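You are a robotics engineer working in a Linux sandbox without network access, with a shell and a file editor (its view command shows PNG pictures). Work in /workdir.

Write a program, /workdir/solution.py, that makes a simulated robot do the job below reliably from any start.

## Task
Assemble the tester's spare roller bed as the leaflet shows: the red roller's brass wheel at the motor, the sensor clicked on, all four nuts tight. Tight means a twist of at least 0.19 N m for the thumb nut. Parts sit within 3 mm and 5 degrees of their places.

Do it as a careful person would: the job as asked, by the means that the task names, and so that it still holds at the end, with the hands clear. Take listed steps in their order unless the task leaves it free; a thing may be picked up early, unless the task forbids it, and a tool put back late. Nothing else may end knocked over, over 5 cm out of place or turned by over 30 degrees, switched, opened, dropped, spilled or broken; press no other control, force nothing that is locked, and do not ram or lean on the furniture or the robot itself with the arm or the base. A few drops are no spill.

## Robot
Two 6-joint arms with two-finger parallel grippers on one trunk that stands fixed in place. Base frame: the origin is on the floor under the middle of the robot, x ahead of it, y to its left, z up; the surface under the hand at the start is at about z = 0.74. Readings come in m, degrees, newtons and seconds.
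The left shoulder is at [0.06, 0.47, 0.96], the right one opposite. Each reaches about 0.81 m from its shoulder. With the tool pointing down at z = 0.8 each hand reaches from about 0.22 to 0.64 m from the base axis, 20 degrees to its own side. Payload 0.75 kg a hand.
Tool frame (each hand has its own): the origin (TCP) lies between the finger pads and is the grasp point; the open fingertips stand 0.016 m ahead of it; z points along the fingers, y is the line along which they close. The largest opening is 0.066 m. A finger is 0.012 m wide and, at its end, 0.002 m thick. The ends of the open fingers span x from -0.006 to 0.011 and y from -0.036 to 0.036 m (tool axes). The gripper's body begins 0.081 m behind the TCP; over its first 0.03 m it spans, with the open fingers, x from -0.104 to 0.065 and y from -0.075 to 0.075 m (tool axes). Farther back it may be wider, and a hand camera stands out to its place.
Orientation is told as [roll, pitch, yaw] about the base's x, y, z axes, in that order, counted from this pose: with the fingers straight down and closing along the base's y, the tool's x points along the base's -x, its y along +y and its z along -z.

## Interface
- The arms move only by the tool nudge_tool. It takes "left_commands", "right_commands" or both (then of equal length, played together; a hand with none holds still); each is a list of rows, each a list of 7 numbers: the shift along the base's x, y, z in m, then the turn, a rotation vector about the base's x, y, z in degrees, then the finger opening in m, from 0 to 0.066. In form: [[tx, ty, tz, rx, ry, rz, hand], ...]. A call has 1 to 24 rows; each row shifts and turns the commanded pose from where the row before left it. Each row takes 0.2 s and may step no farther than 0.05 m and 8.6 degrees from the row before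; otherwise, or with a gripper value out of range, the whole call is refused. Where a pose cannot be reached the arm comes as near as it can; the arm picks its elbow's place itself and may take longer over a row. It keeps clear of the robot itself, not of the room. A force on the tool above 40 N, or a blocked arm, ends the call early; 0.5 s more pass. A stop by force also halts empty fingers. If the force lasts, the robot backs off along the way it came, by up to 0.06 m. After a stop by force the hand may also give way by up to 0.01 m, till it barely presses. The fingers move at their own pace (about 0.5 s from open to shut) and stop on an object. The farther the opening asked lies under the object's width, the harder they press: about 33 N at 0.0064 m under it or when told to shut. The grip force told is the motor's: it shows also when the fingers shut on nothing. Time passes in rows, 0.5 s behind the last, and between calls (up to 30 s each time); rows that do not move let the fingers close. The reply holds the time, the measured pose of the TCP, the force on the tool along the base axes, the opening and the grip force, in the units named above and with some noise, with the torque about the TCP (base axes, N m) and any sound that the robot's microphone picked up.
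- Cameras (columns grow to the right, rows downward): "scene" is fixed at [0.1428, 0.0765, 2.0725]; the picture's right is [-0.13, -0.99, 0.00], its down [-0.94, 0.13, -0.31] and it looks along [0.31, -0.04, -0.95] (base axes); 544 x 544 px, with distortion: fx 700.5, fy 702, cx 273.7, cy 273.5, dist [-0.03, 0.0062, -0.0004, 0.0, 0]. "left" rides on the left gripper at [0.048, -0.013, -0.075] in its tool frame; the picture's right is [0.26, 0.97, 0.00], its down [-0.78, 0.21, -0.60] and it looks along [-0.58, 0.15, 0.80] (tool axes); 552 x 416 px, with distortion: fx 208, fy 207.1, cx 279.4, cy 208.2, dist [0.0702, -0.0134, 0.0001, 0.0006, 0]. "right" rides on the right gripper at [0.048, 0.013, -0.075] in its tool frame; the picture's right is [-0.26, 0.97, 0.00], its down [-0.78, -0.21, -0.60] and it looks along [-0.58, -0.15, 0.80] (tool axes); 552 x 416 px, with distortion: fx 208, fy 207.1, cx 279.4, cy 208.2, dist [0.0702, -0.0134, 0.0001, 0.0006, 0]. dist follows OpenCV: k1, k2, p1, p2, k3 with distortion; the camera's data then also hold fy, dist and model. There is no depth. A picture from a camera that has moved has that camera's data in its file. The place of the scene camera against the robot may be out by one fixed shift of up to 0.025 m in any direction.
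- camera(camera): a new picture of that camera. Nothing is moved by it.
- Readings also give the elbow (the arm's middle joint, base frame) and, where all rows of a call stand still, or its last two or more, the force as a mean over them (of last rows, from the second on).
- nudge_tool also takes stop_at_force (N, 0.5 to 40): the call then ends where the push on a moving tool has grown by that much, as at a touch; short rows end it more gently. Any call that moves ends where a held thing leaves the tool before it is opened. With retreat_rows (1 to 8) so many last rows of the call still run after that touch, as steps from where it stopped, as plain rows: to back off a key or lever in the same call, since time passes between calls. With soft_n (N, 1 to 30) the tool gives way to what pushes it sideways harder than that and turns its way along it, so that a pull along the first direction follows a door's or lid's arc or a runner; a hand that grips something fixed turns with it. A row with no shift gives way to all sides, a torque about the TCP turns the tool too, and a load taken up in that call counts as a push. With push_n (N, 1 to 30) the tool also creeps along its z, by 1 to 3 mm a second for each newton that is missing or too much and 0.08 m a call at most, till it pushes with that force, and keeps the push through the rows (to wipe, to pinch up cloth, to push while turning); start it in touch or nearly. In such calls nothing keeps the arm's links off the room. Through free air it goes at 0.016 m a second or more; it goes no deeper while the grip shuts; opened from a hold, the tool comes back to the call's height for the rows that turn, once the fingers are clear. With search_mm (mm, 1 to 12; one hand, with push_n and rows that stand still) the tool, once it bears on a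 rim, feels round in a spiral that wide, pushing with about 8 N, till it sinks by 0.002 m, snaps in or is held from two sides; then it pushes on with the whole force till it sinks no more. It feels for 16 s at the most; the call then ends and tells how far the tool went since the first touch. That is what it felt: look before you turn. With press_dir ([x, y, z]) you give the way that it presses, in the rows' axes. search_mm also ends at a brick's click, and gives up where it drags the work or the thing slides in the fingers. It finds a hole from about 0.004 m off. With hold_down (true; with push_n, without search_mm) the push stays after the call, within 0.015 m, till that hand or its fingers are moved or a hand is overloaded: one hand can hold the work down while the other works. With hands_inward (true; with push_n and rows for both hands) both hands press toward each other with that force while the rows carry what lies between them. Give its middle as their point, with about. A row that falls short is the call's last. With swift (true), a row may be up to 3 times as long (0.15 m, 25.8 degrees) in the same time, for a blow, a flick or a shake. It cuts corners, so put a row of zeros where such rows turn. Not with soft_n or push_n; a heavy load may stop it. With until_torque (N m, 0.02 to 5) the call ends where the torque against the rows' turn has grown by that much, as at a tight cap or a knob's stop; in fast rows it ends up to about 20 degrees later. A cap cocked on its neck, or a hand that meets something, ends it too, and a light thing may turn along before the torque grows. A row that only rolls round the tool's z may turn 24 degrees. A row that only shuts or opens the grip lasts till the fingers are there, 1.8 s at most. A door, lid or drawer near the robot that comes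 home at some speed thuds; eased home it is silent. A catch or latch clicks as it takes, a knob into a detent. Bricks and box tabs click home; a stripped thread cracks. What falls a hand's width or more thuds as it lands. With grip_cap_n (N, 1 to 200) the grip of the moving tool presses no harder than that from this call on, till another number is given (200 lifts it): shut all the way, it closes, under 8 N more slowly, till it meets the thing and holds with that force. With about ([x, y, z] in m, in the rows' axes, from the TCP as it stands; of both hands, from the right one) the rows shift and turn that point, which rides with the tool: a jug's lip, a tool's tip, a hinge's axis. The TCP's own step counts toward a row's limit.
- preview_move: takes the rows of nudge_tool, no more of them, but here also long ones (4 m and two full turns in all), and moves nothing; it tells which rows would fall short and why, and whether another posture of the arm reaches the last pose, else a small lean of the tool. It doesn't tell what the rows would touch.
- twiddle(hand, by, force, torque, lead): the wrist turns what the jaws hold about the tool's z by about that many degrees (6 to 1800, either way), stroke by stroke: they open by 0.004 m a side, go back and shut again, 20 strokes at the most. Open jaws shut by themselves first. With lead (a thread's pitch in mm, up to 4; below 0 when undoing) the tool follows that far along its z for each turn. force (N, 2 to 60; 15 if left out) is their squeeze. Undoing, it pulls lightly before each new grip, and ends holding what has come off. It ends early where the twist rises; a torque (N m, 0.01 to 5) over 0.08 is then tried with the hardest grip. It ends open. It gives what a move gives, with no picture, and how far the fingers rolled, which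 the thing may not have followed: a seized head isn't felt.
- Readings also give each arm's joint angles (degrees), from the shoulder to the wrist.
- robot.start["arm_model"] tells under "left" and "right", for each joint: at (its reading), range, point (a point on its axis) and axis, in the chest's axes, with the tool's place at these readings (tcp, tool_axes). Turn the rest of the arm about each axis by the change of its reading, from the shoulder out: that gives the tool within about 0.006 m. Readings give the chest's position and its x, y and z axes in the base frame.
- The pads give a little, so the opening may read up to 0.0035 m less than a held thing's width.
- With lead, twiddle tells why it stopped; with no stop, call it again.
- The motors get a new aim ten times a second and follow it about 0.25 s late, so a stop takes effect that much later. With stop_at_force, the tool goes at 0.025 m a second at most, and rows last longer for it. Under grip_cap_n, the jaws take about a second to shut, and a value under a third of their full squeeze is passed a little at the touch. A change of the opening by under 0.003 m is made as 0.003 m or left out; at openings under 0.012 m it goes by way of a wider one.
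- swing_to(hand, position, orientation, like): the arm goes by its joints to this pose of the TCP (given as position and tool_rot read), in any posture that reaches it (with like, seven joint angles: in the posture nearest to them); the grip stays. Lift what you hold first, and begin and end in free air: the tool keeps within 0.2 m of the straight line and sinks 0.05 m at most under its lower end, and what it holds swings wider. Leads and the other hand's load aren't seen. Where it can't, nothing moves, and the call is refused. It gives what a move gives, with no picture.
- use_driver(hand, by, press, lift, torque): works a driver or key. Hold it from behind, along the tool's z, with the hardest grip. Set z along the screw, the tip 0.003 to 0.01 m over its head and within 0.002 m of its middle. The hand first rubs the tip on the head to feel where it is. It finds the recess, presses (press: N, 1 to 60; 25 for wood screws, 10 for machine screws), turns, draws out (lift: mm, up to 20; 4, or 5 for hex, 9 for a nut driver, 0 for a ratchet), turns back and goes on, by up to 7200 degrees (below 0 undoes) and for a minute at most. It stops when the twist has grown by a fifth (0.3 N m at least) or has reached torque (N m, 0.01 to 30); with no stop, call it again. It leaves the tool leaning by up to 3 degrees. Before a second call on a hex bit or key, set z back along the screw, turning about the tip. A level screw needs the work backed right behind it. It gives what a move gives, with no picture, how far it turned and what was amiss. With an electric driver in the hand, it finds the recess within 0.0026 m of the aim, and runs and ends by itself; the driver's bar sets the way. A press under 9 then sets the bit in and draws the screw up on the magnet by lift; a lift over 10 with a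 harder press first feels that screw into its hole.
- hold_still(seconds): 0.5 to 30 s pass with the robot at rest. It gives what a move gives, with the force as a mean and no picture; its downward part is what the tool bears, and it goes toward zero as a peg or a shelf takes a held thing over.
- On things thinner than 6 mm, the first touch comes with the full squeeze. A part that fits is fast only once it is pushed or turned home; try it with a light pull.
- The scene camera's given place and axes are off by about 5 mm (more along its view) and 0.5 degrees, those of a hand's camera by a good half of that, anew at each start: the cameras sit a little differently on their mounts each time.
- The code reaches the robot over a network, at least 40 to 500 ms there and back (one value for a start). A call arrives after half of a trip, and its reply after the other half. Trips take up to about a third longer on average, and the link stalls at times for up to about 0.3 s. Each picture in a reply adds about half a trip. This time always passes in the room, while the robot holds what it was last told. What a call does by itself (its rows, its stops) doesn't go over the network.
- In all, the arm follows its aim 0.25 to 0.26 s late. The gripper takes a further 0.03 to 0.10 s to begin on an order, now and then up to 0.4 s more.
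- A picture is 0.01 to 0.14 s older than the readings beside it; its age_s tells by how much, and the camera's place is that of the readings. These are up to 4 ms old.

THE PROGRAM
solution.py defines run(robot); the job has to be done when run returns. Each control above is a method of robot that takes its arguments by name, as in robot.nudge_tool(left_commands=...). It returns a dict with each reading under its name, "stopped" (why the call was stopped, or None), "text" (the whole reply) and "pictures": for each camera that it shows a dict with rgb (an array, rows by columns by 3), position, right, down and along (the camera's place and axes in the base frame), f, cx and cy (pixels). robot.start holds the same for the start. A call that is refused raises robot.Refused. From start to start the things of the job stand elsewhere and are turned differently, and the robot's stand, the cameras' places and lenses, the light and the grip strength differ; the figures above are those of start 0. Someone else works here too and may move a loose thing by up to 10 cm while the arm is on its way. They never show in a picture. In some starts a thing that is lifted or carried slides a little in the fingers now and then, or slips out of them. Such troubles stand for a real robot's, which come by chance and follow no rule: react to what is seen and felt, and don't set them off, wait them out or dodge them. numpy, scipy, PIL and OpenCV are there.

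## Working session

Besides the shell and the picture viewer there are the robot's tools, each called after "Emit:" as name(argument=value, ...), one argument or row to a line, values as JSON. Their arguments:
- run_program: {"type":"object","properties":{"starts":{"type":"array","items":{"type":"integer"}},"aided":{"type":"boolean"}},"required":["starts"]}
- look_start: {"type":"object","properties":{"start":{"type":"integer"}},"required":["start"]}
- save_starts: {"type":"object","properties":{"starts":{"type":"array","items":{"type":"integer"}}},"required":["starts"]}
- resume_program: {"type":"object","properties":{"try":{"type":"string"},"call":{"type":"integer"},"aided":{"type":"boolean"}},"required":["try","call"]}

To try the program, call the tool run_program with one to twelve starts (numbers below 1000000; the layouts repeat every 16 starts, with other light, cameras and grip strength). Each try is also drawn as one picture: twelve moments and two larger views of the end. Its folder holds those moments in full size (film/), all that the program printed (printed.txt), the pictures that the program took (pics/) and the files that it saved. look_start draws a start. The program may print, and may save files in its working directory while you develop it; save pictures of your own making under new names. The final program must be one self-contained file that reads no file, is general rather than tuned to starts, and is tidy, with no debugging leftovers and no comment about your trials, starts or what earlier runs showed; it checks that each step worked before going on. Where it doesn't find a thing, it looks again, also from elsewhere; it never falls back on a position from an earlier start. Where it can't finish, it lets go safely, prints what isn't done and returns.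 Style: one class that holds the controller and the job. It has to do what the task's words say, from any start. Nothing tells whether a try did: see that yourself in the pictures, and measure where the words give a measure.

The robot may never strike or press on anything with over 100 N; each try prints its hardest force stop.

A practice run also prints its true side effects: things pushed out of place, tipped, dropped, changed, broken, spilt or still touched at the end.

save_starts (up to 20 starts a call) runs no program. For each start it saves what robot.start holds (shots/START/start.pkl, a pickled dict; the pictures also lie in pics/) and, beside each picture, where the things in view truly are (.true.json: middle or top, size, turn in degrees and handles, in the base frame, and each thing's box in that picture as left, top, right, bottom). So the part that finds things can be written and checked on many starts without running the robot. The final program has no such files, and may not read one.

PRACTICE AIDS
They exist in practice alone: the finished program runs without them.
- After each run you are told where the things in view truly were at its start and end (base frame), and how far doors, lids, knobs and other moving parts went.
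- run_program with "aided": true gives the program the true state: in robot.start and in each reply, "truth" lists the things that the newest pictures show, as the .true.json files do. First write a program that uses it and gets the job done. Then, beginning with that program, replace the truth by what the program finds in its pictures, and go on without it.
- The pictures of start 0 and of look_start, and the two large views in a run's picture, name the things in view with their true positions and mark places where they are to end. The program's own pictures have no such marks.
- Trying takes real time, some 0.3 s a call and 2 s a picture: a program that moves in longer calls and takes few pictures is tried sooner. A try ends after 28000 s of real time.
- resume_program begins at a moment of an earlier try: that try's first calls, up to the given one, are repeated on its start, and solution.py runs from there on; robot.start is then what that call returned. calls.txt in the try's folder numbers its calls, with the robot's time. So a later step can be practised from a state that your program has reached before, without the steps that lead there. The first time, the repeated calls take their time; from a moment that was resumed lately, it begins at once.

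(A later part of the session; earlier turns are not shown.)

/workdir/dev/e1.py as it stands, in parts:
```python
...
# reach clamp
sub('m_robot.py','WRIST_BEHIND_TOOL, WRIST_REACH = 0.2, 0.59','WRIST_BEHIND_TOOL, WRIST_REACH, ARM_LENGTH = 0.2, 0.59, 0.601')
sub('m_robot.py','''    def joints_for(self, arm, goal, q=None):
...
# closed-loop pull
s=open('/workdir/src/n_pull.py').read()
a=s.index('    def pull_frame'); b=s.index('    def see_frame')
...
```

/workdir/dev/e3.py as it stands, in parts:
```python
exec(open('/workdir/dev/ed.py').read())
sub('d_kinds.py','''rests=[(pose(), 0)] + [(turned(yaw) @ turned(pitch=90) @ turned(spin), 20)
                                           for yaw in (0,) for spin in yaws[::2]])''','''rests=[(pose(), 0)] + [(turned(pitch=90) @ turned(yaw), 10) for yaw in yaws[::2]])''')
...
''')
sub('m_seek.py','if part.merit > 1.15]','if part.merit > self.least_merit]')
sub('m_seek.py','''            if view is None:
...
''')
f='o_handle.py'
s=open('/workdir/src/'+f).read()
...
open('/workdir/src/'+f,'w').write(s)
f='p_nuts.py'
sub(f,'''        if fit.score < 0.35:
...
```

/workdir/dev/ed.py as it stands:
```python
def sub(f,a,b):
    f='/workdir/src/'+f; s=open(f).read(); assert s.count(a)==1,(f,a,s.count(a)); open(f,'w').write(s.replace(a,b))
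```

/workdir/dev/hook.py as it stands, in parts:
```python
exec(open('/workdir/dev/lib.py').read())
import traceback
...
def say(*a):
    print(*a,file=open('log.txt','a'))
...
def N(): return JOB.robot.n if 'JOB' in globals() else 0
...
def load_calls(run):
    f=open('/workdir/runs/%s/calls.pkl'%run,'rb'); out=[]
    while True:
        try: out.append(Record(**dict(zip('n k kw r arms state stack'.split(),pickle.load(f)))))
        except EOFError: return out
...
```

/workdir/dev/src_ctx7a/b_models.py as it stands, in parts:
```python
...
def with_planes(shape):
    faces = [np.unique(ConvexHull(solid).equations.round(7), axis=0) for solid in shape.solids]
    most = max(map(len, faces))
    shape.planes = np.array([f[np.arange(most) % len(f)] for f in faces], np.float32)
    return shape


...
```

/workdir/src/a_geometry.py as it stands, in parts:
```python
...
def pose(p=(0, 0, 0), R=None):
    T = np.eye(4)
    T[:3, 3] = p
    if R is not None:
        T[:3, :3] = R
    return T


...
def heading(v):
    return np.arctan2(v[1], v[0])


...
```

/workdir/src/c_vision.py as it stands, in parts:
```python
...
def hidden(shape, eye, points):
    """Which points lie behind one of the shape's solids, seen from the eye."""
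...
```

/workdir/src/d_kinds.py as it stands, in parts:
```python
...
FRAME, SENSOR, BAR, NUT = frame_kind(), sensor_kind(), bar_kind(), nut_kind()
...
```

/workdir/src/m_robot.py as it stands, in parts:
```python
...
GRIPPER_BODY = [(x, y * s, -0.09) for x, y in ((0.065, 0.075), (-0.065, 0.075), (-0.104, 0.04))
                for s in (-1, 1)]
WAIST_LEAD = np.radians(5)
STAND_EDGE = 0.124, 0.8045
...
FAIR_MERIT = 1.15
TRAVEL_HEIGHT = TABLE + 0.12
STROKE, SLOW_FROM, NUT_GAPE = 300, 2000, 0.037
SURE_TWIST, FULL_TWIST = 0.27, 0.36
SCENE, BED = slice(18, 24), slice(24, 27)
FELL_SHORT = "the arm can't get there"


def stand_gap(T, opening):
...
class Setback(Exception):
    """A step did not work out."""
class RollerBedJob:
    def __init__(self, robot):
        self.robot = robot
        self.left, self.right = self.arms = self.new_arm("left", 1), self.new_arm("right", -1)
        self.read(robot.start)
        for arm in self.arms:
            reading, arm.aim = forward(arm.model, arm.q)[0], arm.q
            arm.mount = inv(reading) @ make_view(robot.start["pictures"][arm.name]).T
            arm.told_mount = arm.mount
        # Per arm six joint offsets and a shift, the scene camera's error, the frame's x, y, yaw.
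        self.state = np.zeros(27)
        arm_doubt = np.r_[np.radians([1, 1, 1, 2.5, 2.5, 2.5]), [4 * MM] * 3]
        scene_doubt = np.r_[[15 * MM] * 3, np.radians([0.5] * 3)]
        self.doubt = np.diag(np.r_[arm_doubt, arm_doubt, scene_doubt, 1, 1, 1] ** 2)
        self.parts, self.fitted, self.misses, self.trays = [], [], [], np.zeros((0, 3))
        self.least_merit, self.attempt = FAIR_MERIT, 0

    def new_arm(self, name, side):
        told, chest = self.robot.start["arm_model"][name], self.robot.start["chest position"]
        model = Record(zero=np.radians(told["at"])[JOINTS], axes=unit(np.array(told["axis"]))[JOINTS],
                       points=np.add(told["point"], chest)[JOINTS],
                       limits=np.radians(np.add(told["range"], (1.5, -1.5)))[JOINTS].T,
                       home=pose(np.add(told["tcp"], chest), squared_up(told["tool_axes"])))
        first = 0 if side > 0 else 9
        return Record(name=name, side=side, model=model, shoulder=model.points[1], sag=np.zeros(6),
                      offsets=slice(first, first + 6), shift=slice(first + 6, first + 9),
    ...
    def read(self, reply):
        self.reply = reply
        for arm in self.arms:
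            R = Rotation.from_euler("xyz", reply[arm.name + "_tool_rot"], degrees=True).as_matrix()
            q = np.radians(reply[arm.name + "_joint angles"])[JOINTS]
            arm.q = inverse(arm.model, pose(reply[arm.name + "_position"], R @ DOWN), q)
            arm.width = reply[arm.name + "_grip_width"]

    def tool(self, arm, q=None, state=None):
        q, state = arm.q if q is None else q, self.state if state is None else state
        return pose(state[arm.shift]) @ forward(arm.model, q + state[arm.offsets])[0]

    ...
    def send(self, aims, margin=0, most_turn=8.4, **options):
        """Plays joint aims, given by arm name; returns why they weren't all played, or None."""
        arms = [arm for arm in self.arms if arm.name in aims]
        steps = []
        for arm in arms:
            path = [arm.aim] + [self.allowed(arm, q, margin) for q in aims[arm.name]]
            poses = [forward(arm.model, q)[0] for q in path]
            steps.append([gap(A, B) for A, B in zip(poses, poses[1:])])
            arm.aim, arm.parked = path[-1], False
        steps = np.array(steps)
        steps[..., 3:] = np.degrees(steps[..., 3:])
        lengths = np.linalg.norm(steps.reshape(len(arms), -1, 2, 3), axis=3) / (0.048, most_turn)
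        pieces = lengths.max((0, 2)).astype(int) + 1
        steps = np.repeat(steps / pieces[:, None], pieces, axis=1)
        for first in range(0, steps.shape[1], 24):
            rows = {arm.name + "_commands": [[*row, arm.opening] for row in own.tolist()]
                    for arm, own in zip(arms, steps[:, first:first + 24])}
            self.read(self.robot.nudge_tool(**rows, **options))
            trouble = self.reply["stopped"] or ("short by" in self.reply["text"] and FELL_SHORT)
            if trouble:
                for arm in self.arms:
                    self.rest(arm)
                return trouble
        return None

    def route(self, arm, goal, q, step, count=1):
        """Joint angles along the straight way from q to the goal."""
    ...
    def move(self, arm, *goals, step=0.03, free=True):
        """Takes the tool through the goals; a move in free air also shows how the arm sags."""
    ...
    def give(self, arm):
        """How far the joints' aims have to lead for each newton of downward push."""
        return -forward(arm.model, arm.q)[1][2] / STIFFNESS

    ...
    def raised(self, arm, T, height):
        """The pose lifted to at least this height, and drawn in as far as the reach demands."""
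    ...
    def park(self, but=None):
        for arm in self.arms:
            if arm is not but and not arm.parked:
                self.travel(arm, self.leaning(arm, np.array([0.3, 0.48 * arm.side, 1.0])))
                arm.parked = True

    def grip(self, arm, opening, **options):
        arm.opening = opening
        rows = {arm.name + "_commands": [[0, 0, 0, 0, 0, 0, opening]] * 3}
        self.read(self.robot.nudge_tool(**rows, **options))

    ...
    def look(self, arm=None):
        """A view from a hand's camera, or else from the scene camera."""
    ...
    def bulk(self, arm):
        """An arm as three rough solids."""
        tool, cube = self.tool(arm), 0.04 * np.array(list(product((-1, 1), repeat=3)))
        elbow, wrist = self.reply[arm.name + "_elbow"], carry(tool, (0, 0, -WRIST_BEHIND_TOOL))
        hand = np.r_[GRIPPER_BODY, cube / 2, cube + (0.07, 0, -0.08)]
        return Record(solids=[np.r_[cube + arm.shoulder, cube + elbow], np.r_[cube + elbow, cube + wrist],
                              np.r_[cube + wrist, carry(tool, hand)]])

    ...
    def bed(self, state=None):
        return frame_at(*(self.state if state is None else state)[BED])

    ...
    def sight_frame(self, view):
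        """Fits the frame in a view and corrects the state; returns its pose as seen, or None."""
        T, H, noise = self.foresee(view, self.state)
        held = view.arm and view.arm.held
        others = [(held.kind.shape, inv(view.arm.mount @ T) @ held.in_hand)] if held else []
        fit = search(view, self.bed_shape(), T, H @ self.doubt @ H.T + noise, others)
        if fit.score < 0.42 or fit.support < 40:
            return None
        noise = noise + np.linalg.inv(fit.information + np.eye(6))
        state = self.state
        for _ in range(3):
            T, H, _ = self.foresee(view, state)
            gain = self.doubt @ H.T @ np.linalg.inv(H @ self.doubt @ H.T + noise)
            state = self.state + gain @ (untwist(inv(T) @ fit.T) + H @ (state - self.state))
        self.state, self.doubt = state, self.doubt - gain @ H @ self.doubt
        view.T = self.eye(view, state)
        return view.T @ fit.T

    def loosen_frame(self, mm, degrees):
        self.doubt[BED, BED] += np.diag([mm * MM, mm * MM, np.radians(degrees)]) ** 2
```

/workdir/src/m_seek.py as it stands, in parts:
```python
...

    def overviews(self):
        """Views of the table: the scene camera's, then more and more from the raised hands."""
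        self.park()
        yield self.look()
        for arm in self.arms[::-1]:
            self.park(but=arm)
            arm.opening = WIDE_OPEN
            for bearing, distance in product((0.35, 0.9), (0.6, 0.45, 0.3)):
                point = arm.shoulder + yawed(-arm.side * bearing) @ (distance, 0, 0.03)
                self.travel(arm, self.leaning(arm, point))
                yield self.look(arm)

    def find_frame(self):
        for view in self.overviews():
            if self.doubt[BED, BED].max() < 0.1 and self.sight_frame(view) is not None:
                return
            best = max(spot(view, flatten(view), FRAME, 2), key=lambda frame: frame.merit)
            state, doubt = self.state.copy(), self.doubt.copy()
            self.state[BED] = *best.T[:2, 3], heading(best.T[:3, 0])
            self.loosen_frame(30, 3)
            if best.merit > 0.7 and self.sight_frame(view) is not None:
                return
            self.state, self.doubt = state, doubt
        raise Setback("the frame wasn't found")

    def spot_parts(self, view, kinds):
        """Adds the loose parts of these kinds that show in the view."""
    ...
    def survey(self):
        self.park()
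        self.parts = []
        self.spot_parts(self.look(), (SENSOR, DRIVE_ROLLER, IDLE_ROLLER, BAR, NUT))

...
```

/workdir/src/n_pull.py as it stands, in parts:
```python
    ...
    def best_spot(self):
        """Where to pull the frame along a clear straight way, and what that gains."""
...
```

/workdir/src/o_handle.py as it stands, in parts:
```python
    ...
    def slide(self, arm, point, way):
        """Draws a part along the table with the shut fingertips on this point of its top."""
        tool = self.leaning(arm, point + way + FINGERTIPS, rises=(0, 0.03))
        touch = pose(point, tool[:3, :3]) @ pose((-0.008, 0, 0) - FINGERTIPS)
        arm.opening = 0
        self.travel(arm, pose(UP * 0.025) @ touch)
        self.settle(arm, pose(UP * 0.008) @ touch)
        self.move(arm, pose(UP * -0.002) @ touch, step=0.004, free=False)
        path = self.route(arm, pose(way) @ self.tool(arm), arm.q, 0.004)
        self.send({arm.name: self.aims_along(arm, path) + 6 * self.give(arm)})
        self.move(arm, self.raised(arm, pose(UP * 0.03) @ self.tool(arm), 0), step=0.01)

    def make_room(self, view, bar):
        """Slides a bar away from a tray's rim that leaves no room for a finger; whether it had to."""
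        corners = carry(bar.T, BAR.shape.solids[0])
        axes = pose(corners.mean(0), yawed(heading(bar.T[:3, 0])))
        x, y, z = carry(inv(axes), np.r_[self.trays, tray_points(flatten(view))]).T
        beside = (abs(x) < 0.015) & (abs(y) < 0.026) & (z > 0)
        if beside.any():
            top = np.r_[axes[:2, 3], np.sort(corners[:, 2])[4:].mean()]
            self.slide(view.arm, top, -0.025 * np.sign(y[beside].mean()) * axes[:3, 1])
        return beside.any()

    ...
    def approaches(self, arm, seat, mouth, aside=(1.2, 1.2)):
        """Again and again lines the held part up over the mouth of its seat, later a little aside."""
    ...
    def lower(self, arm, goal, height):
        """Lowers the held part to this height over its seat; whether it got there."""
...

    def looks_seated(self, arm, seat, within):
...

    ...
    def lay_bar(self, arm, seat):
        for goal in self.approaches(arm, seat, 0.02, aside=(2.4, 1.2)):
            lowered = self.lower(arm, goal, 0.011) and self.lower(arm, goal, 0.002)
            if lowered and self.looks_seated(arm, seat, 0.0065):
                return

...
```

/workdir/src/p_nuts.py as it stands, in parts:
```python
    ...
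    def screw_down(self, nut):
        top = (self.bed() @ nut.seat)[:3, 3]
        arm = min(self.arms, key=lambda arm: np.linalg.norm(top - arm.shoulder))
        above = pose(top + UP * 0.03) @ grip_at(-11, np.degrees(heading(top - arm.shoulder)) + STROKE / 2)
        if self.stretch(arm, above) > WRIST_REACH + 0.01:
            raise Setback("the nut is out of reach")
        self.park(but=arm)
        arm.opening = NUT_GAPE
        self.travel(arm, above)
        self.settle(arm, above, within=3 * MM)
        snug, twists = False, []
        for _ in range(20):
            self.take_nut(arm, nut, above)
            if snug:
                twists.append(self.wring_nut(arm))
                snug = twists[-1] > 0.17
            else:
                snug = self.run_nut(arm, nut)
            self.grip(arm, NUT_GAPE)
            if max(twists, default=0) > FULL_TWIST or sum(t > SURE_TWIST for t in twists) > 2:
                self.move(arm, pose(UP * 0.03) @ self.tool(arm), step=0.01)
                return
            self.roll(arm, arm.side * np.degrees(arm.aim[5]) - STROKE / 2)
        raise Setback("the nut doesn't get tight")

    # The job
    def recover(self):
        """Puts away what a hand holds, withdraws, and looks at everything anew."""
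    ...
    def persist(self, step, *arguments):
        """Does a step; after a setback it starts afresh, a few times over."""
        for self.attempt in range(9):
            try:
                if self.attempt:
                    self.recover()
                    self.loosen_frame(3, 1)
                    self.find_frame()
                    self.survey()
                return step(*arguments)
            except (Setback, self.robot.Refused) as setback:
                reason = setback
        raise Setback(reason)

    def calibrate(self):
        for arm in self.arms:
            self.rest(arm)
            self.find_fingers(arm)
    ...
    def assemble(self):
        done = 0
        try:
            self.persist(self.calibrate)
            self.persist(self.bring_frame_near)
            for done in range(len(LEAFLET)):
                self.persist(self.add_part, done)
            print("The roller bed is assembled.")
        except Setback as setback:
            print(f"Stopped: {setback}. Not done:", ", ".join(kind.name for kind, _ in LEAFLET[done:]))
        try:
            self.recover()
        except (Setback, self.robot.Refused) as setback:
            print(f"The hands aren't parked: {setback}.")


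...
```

```bash
cd /workdir; for s in 65 67 68 69 73 74 75 76 77 78 79; do echo == $s; grep "best_spot\|feel_frame\|bring_frame_near ->\|STOPPED" runs/040_start$s/log.txt | awk '/feel_frame/{l=$0; n++; next} {if(l){print n" stages, last: "l; l=""; n=0}; print}' | cut -c1-150 | head -12; done
```

```text
== 65
23   best_spot -> [ 0.51  0.02 -2.99] [ 0.36 -0.   -3.14] 380.3
9 stages, last: 42   feel_frame -> [ 363.7   -2.6 -179.8] [8. 7. 1.] [19. -2. -1.]
50   best_spot -> [ 0.36 -0.   -3.14] [ 0.36 -0.   -3.14] 0.2
50   bring_frame_near -> [ 0.36 -0.   -3.14] unhandy 14.2
== 67
23   best_spot -> [ 0.48 -0.   -1.38] [ 0.33  0.   -1.57] 167.4
6 stages, last: 40   feel_frame -> [333.2  -0.6 -89.9] [16. -4. -6.] [21.  7. -8.]
48   best_spot -> [ 0.33 -0.   -1.57] [ 0.33  0.   -1.57] 0.2
48   bring_frame_near -> [ 0.33 -0.   -1.57] unhandy 3.7
== 68
23   best_spot -> [0.58 0.01 0.08] [ 0.36 -0.   -0.  ] 587.1
10 stages, last: 52   feel_frame -> [363.5  -6.1  -0.4] [15.  5. -1.] [13. -4.  6.]
60   best_spot -> [ 0.36 -0.01 -0.01] [ 0.36 -0.   -0.  ] 1.6
60   bring_frame_near -> [ 0.36 -0.01 -0.01] unhandy 15.5
== 69
24   best_spot -> [0.42 0.04 3.1 ] [ 0.36 -0.    3.14] 145.9
4 stages, last: 39   feel_frame -> [366.4   6.1 184. ] [ 5. 14.  2.] [22.  6.  1.]
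40 STOPPED stopped in row 4 (right hand): the held thing left the tool; the commanded pose is now the measured one ['persist', 'bring_frame_near', 'pu
50   best_spot -> [0.37 0.02 3.22] [ 0.36 -0.    3.14] 24.3
3 stages, last: 66   feel_frame -> [362.8   5.3 185.6] [2. 4. 3.] [10.  6. -6.]
74   best_spot -> [0.36 0.01 3.24] [ 0.36 -0.    3.14] 19.4
1 stages, last: 89   feel_frame -> [363.2   9.1 186. ] [-2. 18.  5.] [12. 18. -5.]
97   bring_frame_near -> [0.36 0.01 3.24] unhandy 33.3
== 73
23   best_spot -> [ 0.56 -0.1  -1.69] [ 0.33 -0.08 -1.57] 391.9
12 stages, last: 49   feel_frame -> [333.3 -82.3 -90.8] [16. -1.  6.] [10. -6.  3.]
56   best_spot -> [ 0.33 -0.08 -1.59] [ 0.33 -0.08 -1.57] 0.4
56   bring_frame_near -> [ 0.33 -0.08 -1.59] unhandy 12.4
== 74
23   best_spot -> [ 0.59 -0.07  0.3 ] [ 0.35 -0.02  0.  ] 545.9
14 stages, last: 51   feel_frame -> [350.4 -29.2  -1. ] [17. -4.  4.] [ 8. -5. -6.]
59   best_spot -> [ 0.35 -0.03 -0.03] [ 0.35 -0.02  0.  ] 12.6
5 stages, last: 77   feel_frame -> [345.9 -26.6  -3.6] [ 13. -11.  -1.] [ 3. -7.  4.]
85   best_spot -> [ 0.35 -0.03 -0.07] [ 0.35 -0.02 -0.  ] 12.4
1 stages, last: 99   feel_frame -> [345.9 -30.9  -4. ] [  8. -16.  -0.] [ -3. -18.   7.]
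107   bring_frame_near -> [ 0.35 -0.03 -0.07] unhandy 31.6
== 75
23   best_spot -> [ 0.49  0.01 -1.59] [ 0.33  0.   -1.57] 200.0
8 stages, last: 41   feel_frame -> [332.1  -0.8 -90.2] [17.  7.  3.] [17. -1.  0.]
49   best_spot -> [ 0.33 -0.   -1.58] [ 0.33  0.   -1.57] 0.2
49   bring_frame_near -> [ 0.33 -0.   -1.58] unhandy 3.8
== 76
23   best_spot -> [0.54 0.02 0.17] [ 0.36 -0.    0.  ] 455.4
9 stages, last: 43   feel_frame -> [361.7  -5.1  -0.1] [15.  3.  1.] [18.  2.  2.]
51   best_spot -> [ 0.36 -0.01 -0.  ] [ 0.36 -0.   -0.  ] 2.0
51   bring_frame_near -> [ 0.36 -0.01 -0.  ] unhandy 15.8
== 77
23   best_spot -> [ 0.47 -0.   -1.63] [ 0.33  0.   -1.57] 144.5
6 stages, last: 41   feel_frame -> [331.1   0.1 -90. ] [17. -2. -3.] [18.  4. -5.]
49   best_spot -> [ 0.33  0.   -1.57] [ 0.33  0.   -1.57] 0.0
49   bring_frame_near -> [ 0.33  0.   -1.57] unhandy 3.5
== 78
23   best_spot -> [ 0.46 -0.06 -0.12] [ 0.36 -0.01  0.  ] 156.5
7 stages, last: 43   feel_frame -> [357.9 -16.3  -2.7] [18.  0.  2.] [  4. -10.   7.]
51   best_spot -> [ 0.36 -0.02 -0.05] [ 0.36 -0.01  0.  ] 10.5
1 stages, last: 66   feel_frame -> [358.5 -17.4  -2.7] [12. -9. -5.] [  3. -18.   1.]
74   best_spot -> [ 0.36 -0.02 -0.05] [ 0.36 -0.01 -0.  ] 10.7
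1 stages, last: 88   feel_frame -> [358.  -16.9  -2.7] [ 12. -12.  -0.] [  3. -14.  -0.]
96   bring_frame_near -> [ 0.36 -0.02 -0.05] unhandy 25.4
== 79
23   best_spot -> [ 0.49 -0.05  1.5 ] [0.33 0.   1.57] 159.6
8 stages, last: 42   feel_frame -> [329.4   0.1  90. ] [17. -2.  0.] [16. -8. -1.]
50   best_spot -> [ 0.33 -0.    1.57] [0.33 0.   1.57] 0.0
50   bring_frame_near -> [ 0.33 -0.    1.57] unhandy 3.6
314 STOPPED stopped in row 6 (right hand): the held thing left the tool; the commanded pose is now the measured one ['fetch', 'pick', 'move', 'send']
514 STOPPED stopped in row 5 (right hand): the held thing left the tool; the commanded pose is now the measured one ['fit_part', 'travel', 'move', 'se
```

```bash
cd /workdir; rm -rf dev/src_ctx8a; cp -r src dev/src_ctx8a; cat > /tmp/e2.py <<'E'
import sys; sys.path.insert(0,'/workdir/dev')
from ed import sub
sub('d_kinds.py','''                for s in (-1, 1)]
WAIST_LEAD''','''                for s in (-1, 1)] + [(0.08, 0, -0.065)]
WORK_AREA = np.array(list(product(np.arange(0.26, 0.7, 0.03), np.arange(-0.5, 0.42, 0.03), [TABLE])))
WAIST_LEAD''')
sub('d_kinds.py','''STROKE, SLOW_FROM, NUT_GAPE = 300, 2000, 0.037
''','''STROKE, SLOW_FROM, LEAST_TURN, NUT_GAPE = 300, 2000, 1700, 0.037
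''')
sub('m_robot.py','''        # Per arm six joint offsets and a shift, the scene camera's error, the frame's x, y, yaw.
        self.state = np.zeros(27)
        arm_doubt = np.r_[np.radians([1, 1, 1, 2.5, 2.5, 2.5]), [4 * MM] * 3]
        scene_doubt = np.r_[[15 * MM] * 3, np.radians([0.5] * 3)]
        self.doubt = np.diag(np.r_[arm_doubt, arm_doubt, scene_doubt, 1, 1, 1] ** 2)
        self.parts, self.fitted, self.misses, self.trays = [], [], [], np.zeros((0, 3))
        self.least_merit, self.attempt = FAIR_MERIT, 0
''','''        self.parts, self.fitted, self.misses, self.trays = [], [], [], np.zeros((0, 3))
        self.least_merit, self.attempt = FAIR_MERIT, 0
        self.reset_state()

    def reset_state(self):
        """Per arm six joint offsets and a shift, then the scene camera's error and the frame's x, y, yaw."""
        arm_doubt = np.r_[np.radians([1, 1, 1, 2.5, 2.5, 2.5]), [4 * MM] * 3]
        scene_doubt = np.r_[[15 * MM] * 3, np.radians([0.5] * 3)]
        self.doubt = np.diag(np.r_[arm_doubt, arm_doubt, scene_doubt, 1, 1, 1] ** 2)
        self.state, self.calibrated = np.zeros(27), False
''')
sub('m_robot.py','''            trouble = self.reply["stopped"] or ("short by" in self.reply["text"] and FELL_SHORT)
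''','''            remarks = [meaning for words, meaning in WARNINGS if words in self.reply["text"]]
            trouble = self.reply["stopped"] or next(iter(remarks), None)
''')
sub('d_kinds.py','''FELL_SHORT = "the arm can't get there"
''','''FELL_SHORT = "the arm can't get there"
WARNINGS = ("leant on", "the arm touches something"), ("short by", FELL_SHORT)
''')
sub('m_seek.py','''    def overviews(self):
        """Views of the table: the scene camera's, then more and more from the raised hands."""
        self.park()
        yield self.look()
''','''    def overlook(self):
        """The scene camera's view of the table; a parked arm that is in its way swings inward meanwhile."""
        self.park()
        eye = np.array(self.robot.start["pictures"]["scene"]["position"])
        arm = max(self.arms, key=lambda arm: arm.side * eye[1])
        if hidden(with_planes(self.bulk(arm)), eye, WORK_AREA).mean() < 0.02:
            return self.look()
        parked = arm.aim
        self.send({arm.name: np.linspace(parked, parked + 1.5 * np.eye(6)[0], 12)[1:]})
        view = self.look()
        arm.parked = not self.send({arm.name: np.linspace(arm.aim, parked, 12)[1:]})
        return view

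    def overviews(self):
        """Views of the table: the scene camera's, then more and more from the raised hands."""
        yield self.overlook()
''')
sub('m_seek.py','''            self.state[BED] = *best.T[:2, 3], heading(best.T[:3, 0])
            self.loosen_frame(30, 3)
''','''            self.state[BED] = *best.T[:2, 3], heading(best.T[:3, 0])
            self.doubt[BED] = self.doubt[:, BED] = 0
            self.loosen_frame(40, 4)
''')
sub('m_seek.py','''        self.park()
        self.parts = []
        self.spot_parts(self.look(), (SENSOR''','''        self.parts = []
        self.spot_parts(self.overlook(), (SENSOR''')
sub('n_pull.py','''        for _ in range(3):
            spot, gain = self.best_spot()
            if gain < 10:
''','''        for worthwhile in (10, 30, 30):
            spot, gain = self.best_spot()
            if gain < worthwhile:
''')
sub('o_handle.py','''+ 6 * self.give(arm)})''','''+ 12 * self.give(arm)})''')
sub('o_handle.py','''            self.slide(view.arm, top, -0.025 * np.sign(y[beside].mean()) * axes[:3, 1])
''','''            rim = y[beside][abs(y[beside]).argmin()]
            self.slide(view.arm, top, (rim - 0.033 * np.sign(y[beside].mean())) * axes[:3, 1])
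''')
sub('o_handle.py','''        for goal in self.approaches(arm, seat, 0.02, aside=(2.4, 1.2)):
            lowered = self.lower(arm, goal, 0.011) and self.lower(arm, goal, 0.002)
            if lowered and self.looks_seated(arm, seat, 0.0065):
''','''        """Once on its studs, the bar is kept outward so that it can't land on a roller's end."""
        outward = pose(1.8 * MM * np.sign(seat[1, 3]) * self.bed()[:3, 1])
        for goal in self.approaches(arm, seat, 0.02, aside=(2.4, 1.2)):
            stages = (goal, 0.011), (outward @ goal, 0.007), (outward @ goal, 0.002)
            if all(self.lower(arm, *stage) for stage in stages) and self.looks_seated(arm, seat, 0.0065):
''')
sub('p_nuts.py','''                self.move(arm, pose(UP * 0.03) @ self.tool(arm), step=0.01)
                return
''','''                self.move(arm, pose(UP * 0.03) @ self.tool(arm), step=0.01)
                if nut.turned < LEAST_TURN:
                    raise Setback("a nut is tight before it is down")
                return
''')
sub('p_nuts.py','''        """Does a step; after a setback it starts afresh, a few times over."""
        for self.attempt in range(9):
            try:
                if self.attempt:
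                    self.recover()
                    self.loosen_frame(3, 1)
                    self.find_frame()
                    self.survey()
                return step(*arguments)
            except (Setback, self.robot.Refused) as setback:
                reason = setback
        raise Setback(reason)

    def calibrate(self):
        for arm in self.arms:
''','''        """Does a step; after a setback it starts afresh, and after every third it calibrates anew."""
        for self.attempt in range(10):
            try:
                if self.attempt:
                    self.recover()
                if not self.calibrated or self.attempt in (3, 6, 9):
                    self.calibrate()
                elif self.attempt:
                    self.loosen_frame(3, 1)
                    self.find_frame()
                    self.survey()
                return step(*arguments)
            except (Setback, self.robot.Refused) as setback:
                reason = setback
        raise Setback(reason)

    def calibrate(self):
        self.reset_state()
        for arm in self.arms:
''')
sub('p_nuts.py','''        self.find_frame()
        self.survey()

    def add_part''','''        self.find_frame()
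        self.survey()
        self.calibrated = True

    def add_part''')
sub('p_nuts.py','''            self.persist(self.calibrate)
''','')
E
python3 /tmp/e2.py; cd /tmp/w; python3 -c "exec(open('/workdir/dev/hook.py').read()); print('ok')"; cat /workdir/dev/x2.py
```

```text
ok
exec(open('/workdir/dev/hook.py').read())
watch('feel_frame',None,lambda s,r,h:((s.state[BED]*(1e3,1e3,57.3)).round(1),[np.round(s.reply[a.name+'_force']) for a in s.arms],[round(a.width*1e3,1) for a in s.arms]))
def run(robot):
    global JOB
    JOB=j=RollerBedJob(Counted(robot)); j.persist(j.calibrate); j.persist(j.bring_frame_near)Traceback (most recent call last):
  File "/tmp/e2.py", line 3, in <module>
    sub('d_kinds.py','''                for s in (-1, 1)]
    ~~~^^^^^^^^^^^^^^^^^^^^^^^^^^^^^^^^^^^^^^^^^^^^^^^^^^
    WAIST_LEAD''','''                for s in (-1, 1)] + [(0.08, 0, -0.065)]
    ^^^^^^^^^^^^^^^^^^^^^^^^^^^^^^^^^^^^^^^^^^^^^^^^^^^^^^^^^^^^^^^^^^^^^^^^
    WORK_AREA = np.array(list(product(np.arange(0.26, 0.7, 0.03), np.arange(-0.5, 0.42, 0.03), [TABLE])))
    ^^^^^^^^^^^^^^^^^^^^^^^^^^^^^^^^^^^^^^^^^^^^^^^^^^^^^^^^^^^^^^^^^^^^^^^^^^^^^^^^^^^^^^^^^^^^^^^^^^^^^
    WAIST_LEAD''')
    ^^^^^^^^^^^^^^
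  File "/workdir/dev/ed.py", line 2, in sub
    f='/workdir/src/'+f; s=open(f).read(); assert s.count(a)==1,(f,a,s.count(a)); open(f,'w').write(s.replace(a,b))
                                                  ^^^^^^^^^^^^^
AssertionError: ('/workdir/src/d_kinds.py', '                for s in (-1, 1)]\nWAIST_LEAD', 0)
```

```bash
cd /workdir; sed -i "s/sub('d_kinds.py'/sub('m_robot.py'/" /tmp/e2.py; python3 /tmp/e2.py; cd /tmp/w; python3 -c "exec(open('/workdir/dev/hook.py').read()); print('ok')"; grep -n "GRIPPER_BODY" /workdir/src/*
```

```text
ok
/workdir/src/m_robot.py:6:GRIPPER_BODY = [(x, y * s, -0.09) for x, y in ((0.065, 0.075), (-0.065, 0.075), (-0.104, 0.04))
/workdir/src/m_robot.py:269:        hand = np.r_[GRIPPER_BODY, cube / 2, cube + (0.07, 0, -0.08)]
/workdir/src/o_handle.py:43:        table = (carry(goal, GRIPPER_BODY)[:, 2].min() - TABLE) / MM - 20
/workdir/src/o_handle.py:141:            held, body = carry(goal, np.r_[corners, tips]), carry(goal, GRIPPER_BODY)
```

```bash
cd /tmp/w; python3 - <<'E'
exec(open('/workdir/dev/hook.py').read())
for d in sorted(glob.glob('/workdir/runs/0[34]*_start*')):
    if not os.path.exists(d+'/calls.pkl') or not os.path.exists(d+'/log.txt') or 'left the tool' not in open(d+'/log.txt').read(): continue
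    cs=load_calls(os.path.basename(d)); L=open(d+'/log.txt').read().splitlines()
    for a,c in zip(cs,cs[1:]):
        if c.r.get('stopped') and 'left the tool' in c.r['stopped'] and 'pull_frame' not in c.stack:
            h='left' if 'left hand' in c.r['stopped'] else 'right'
            prev=[x for x in cs if x.n<c.n and h+'_position' in x.r][-1]
            part=[l for l in L if 'fit_part' in l and '====' in l and int(l.split()[0])<=c.n][-1]
            rows=np.array(c.kw[h+'_commands'])
            print(os.path.basename(d),c.n,part[:40],c.stack[-4:-1],c.r['stopped'][:18],len(rows),prev.r[h+'_position'],'->',c.r[h+'_position'],'of',prev.r[h+'_position']+rows[:,:3].sum(0))
E
```

```text
037_start21 141 131 fit_part ==== idle roller [-33.   0. ['fit_part', 'pick', 'move'] stopped in row 6 ( 6 [0.547, 0.1885, 0.7667] -> [0.5456, 0.1895, 0.8003] of [0.55 0.19 0.81]
037_start22 118 107 fit_part ==== idle roller [33.  0.]  ['fit_part', 'travel', 'move'] stopped in row 8 ( 16 [0.4681, 0.3546, 0.803] -> [0.4031, 0.1849, 0.8594] of [ 0.32 -0.01  0.84]
040_start79 314 303 fit_part ==== thumb nut [-98. -61.]  ['fetch', 'pick', 'move'] stopped in row 6 ( 6 [0.5138, -0.2381, 0.7629] -> [0.5141, -0.2382, 0.8043] of [ 0.51 -0.24  0.8 ]
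040_start79 514 501 fit_part ==== thumb nut [ 98. -61.]  ['fit_part', 'travel', 'move'] stopped in row 5 ( 21 [0.353, -0.3707, 0.8022] -> [0.3529, -0.3584, 0.8582] of [0.38 0.08 0.84]
```

```bash
cd /workdir; cat > dev/x3.py <<'E'
exec(open('/workdir/dev/hook.py').read())
# recovery test: the fingers open by themselves on the way, for two of the parts
_travel=RollerBedJob.travel; DROPS=None
def travel(s,arm,goal):
    global DROPS,RNG
    if DROPS is None:
        RNG=np.random.default_rng(int(abs(s.robot.start['pictures']['scene']['position'][1])*1e4)); DROPS=set(RNG.choice(8,2,replace=False)); say(N(),'DROPS',DROPS)
    i=len(s.fitted)
    if arm.held and i in DROPS and traceback.extract_stack()[-2].name=='fit_part':
        DROPS.discard(i); f=RNG.uniform(0,0.45); here=s.tool(arm)
        path=s.route(arm,s.raised(arm,here,TRAVEL_HEIGHT),arm.q,0.04); k=len(path)
        path+=s.route(arm,s.raised(arm,goal,TRAVEL_HEIGHT),path[-1],0.04)
        k+=int(f*(len(path)-k)); s.send({arm.name:np.array(path[:k])+arm.sag}); arm.opening=arm.width+0.006
        s.send({arm.name:np.array(path[k:k+1])+arm.sag}); say(N(),'SETBACK in INJECTED DROP',arm.held.kind.name,s.tool(arm)[:3,3]); s.grip(arm,0)
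        raise Setback('dropped')
    return _travel(s,arm,goal)
RollerBedJob.travel=travel
E
echo "exec(open('/workdir/dev/x3.py').read())" > solution.py; cd /tmp/w; python3 -c "exec(open('/workdir/dev/x3.py').read()); print('ok')"
```

```text
ok
```

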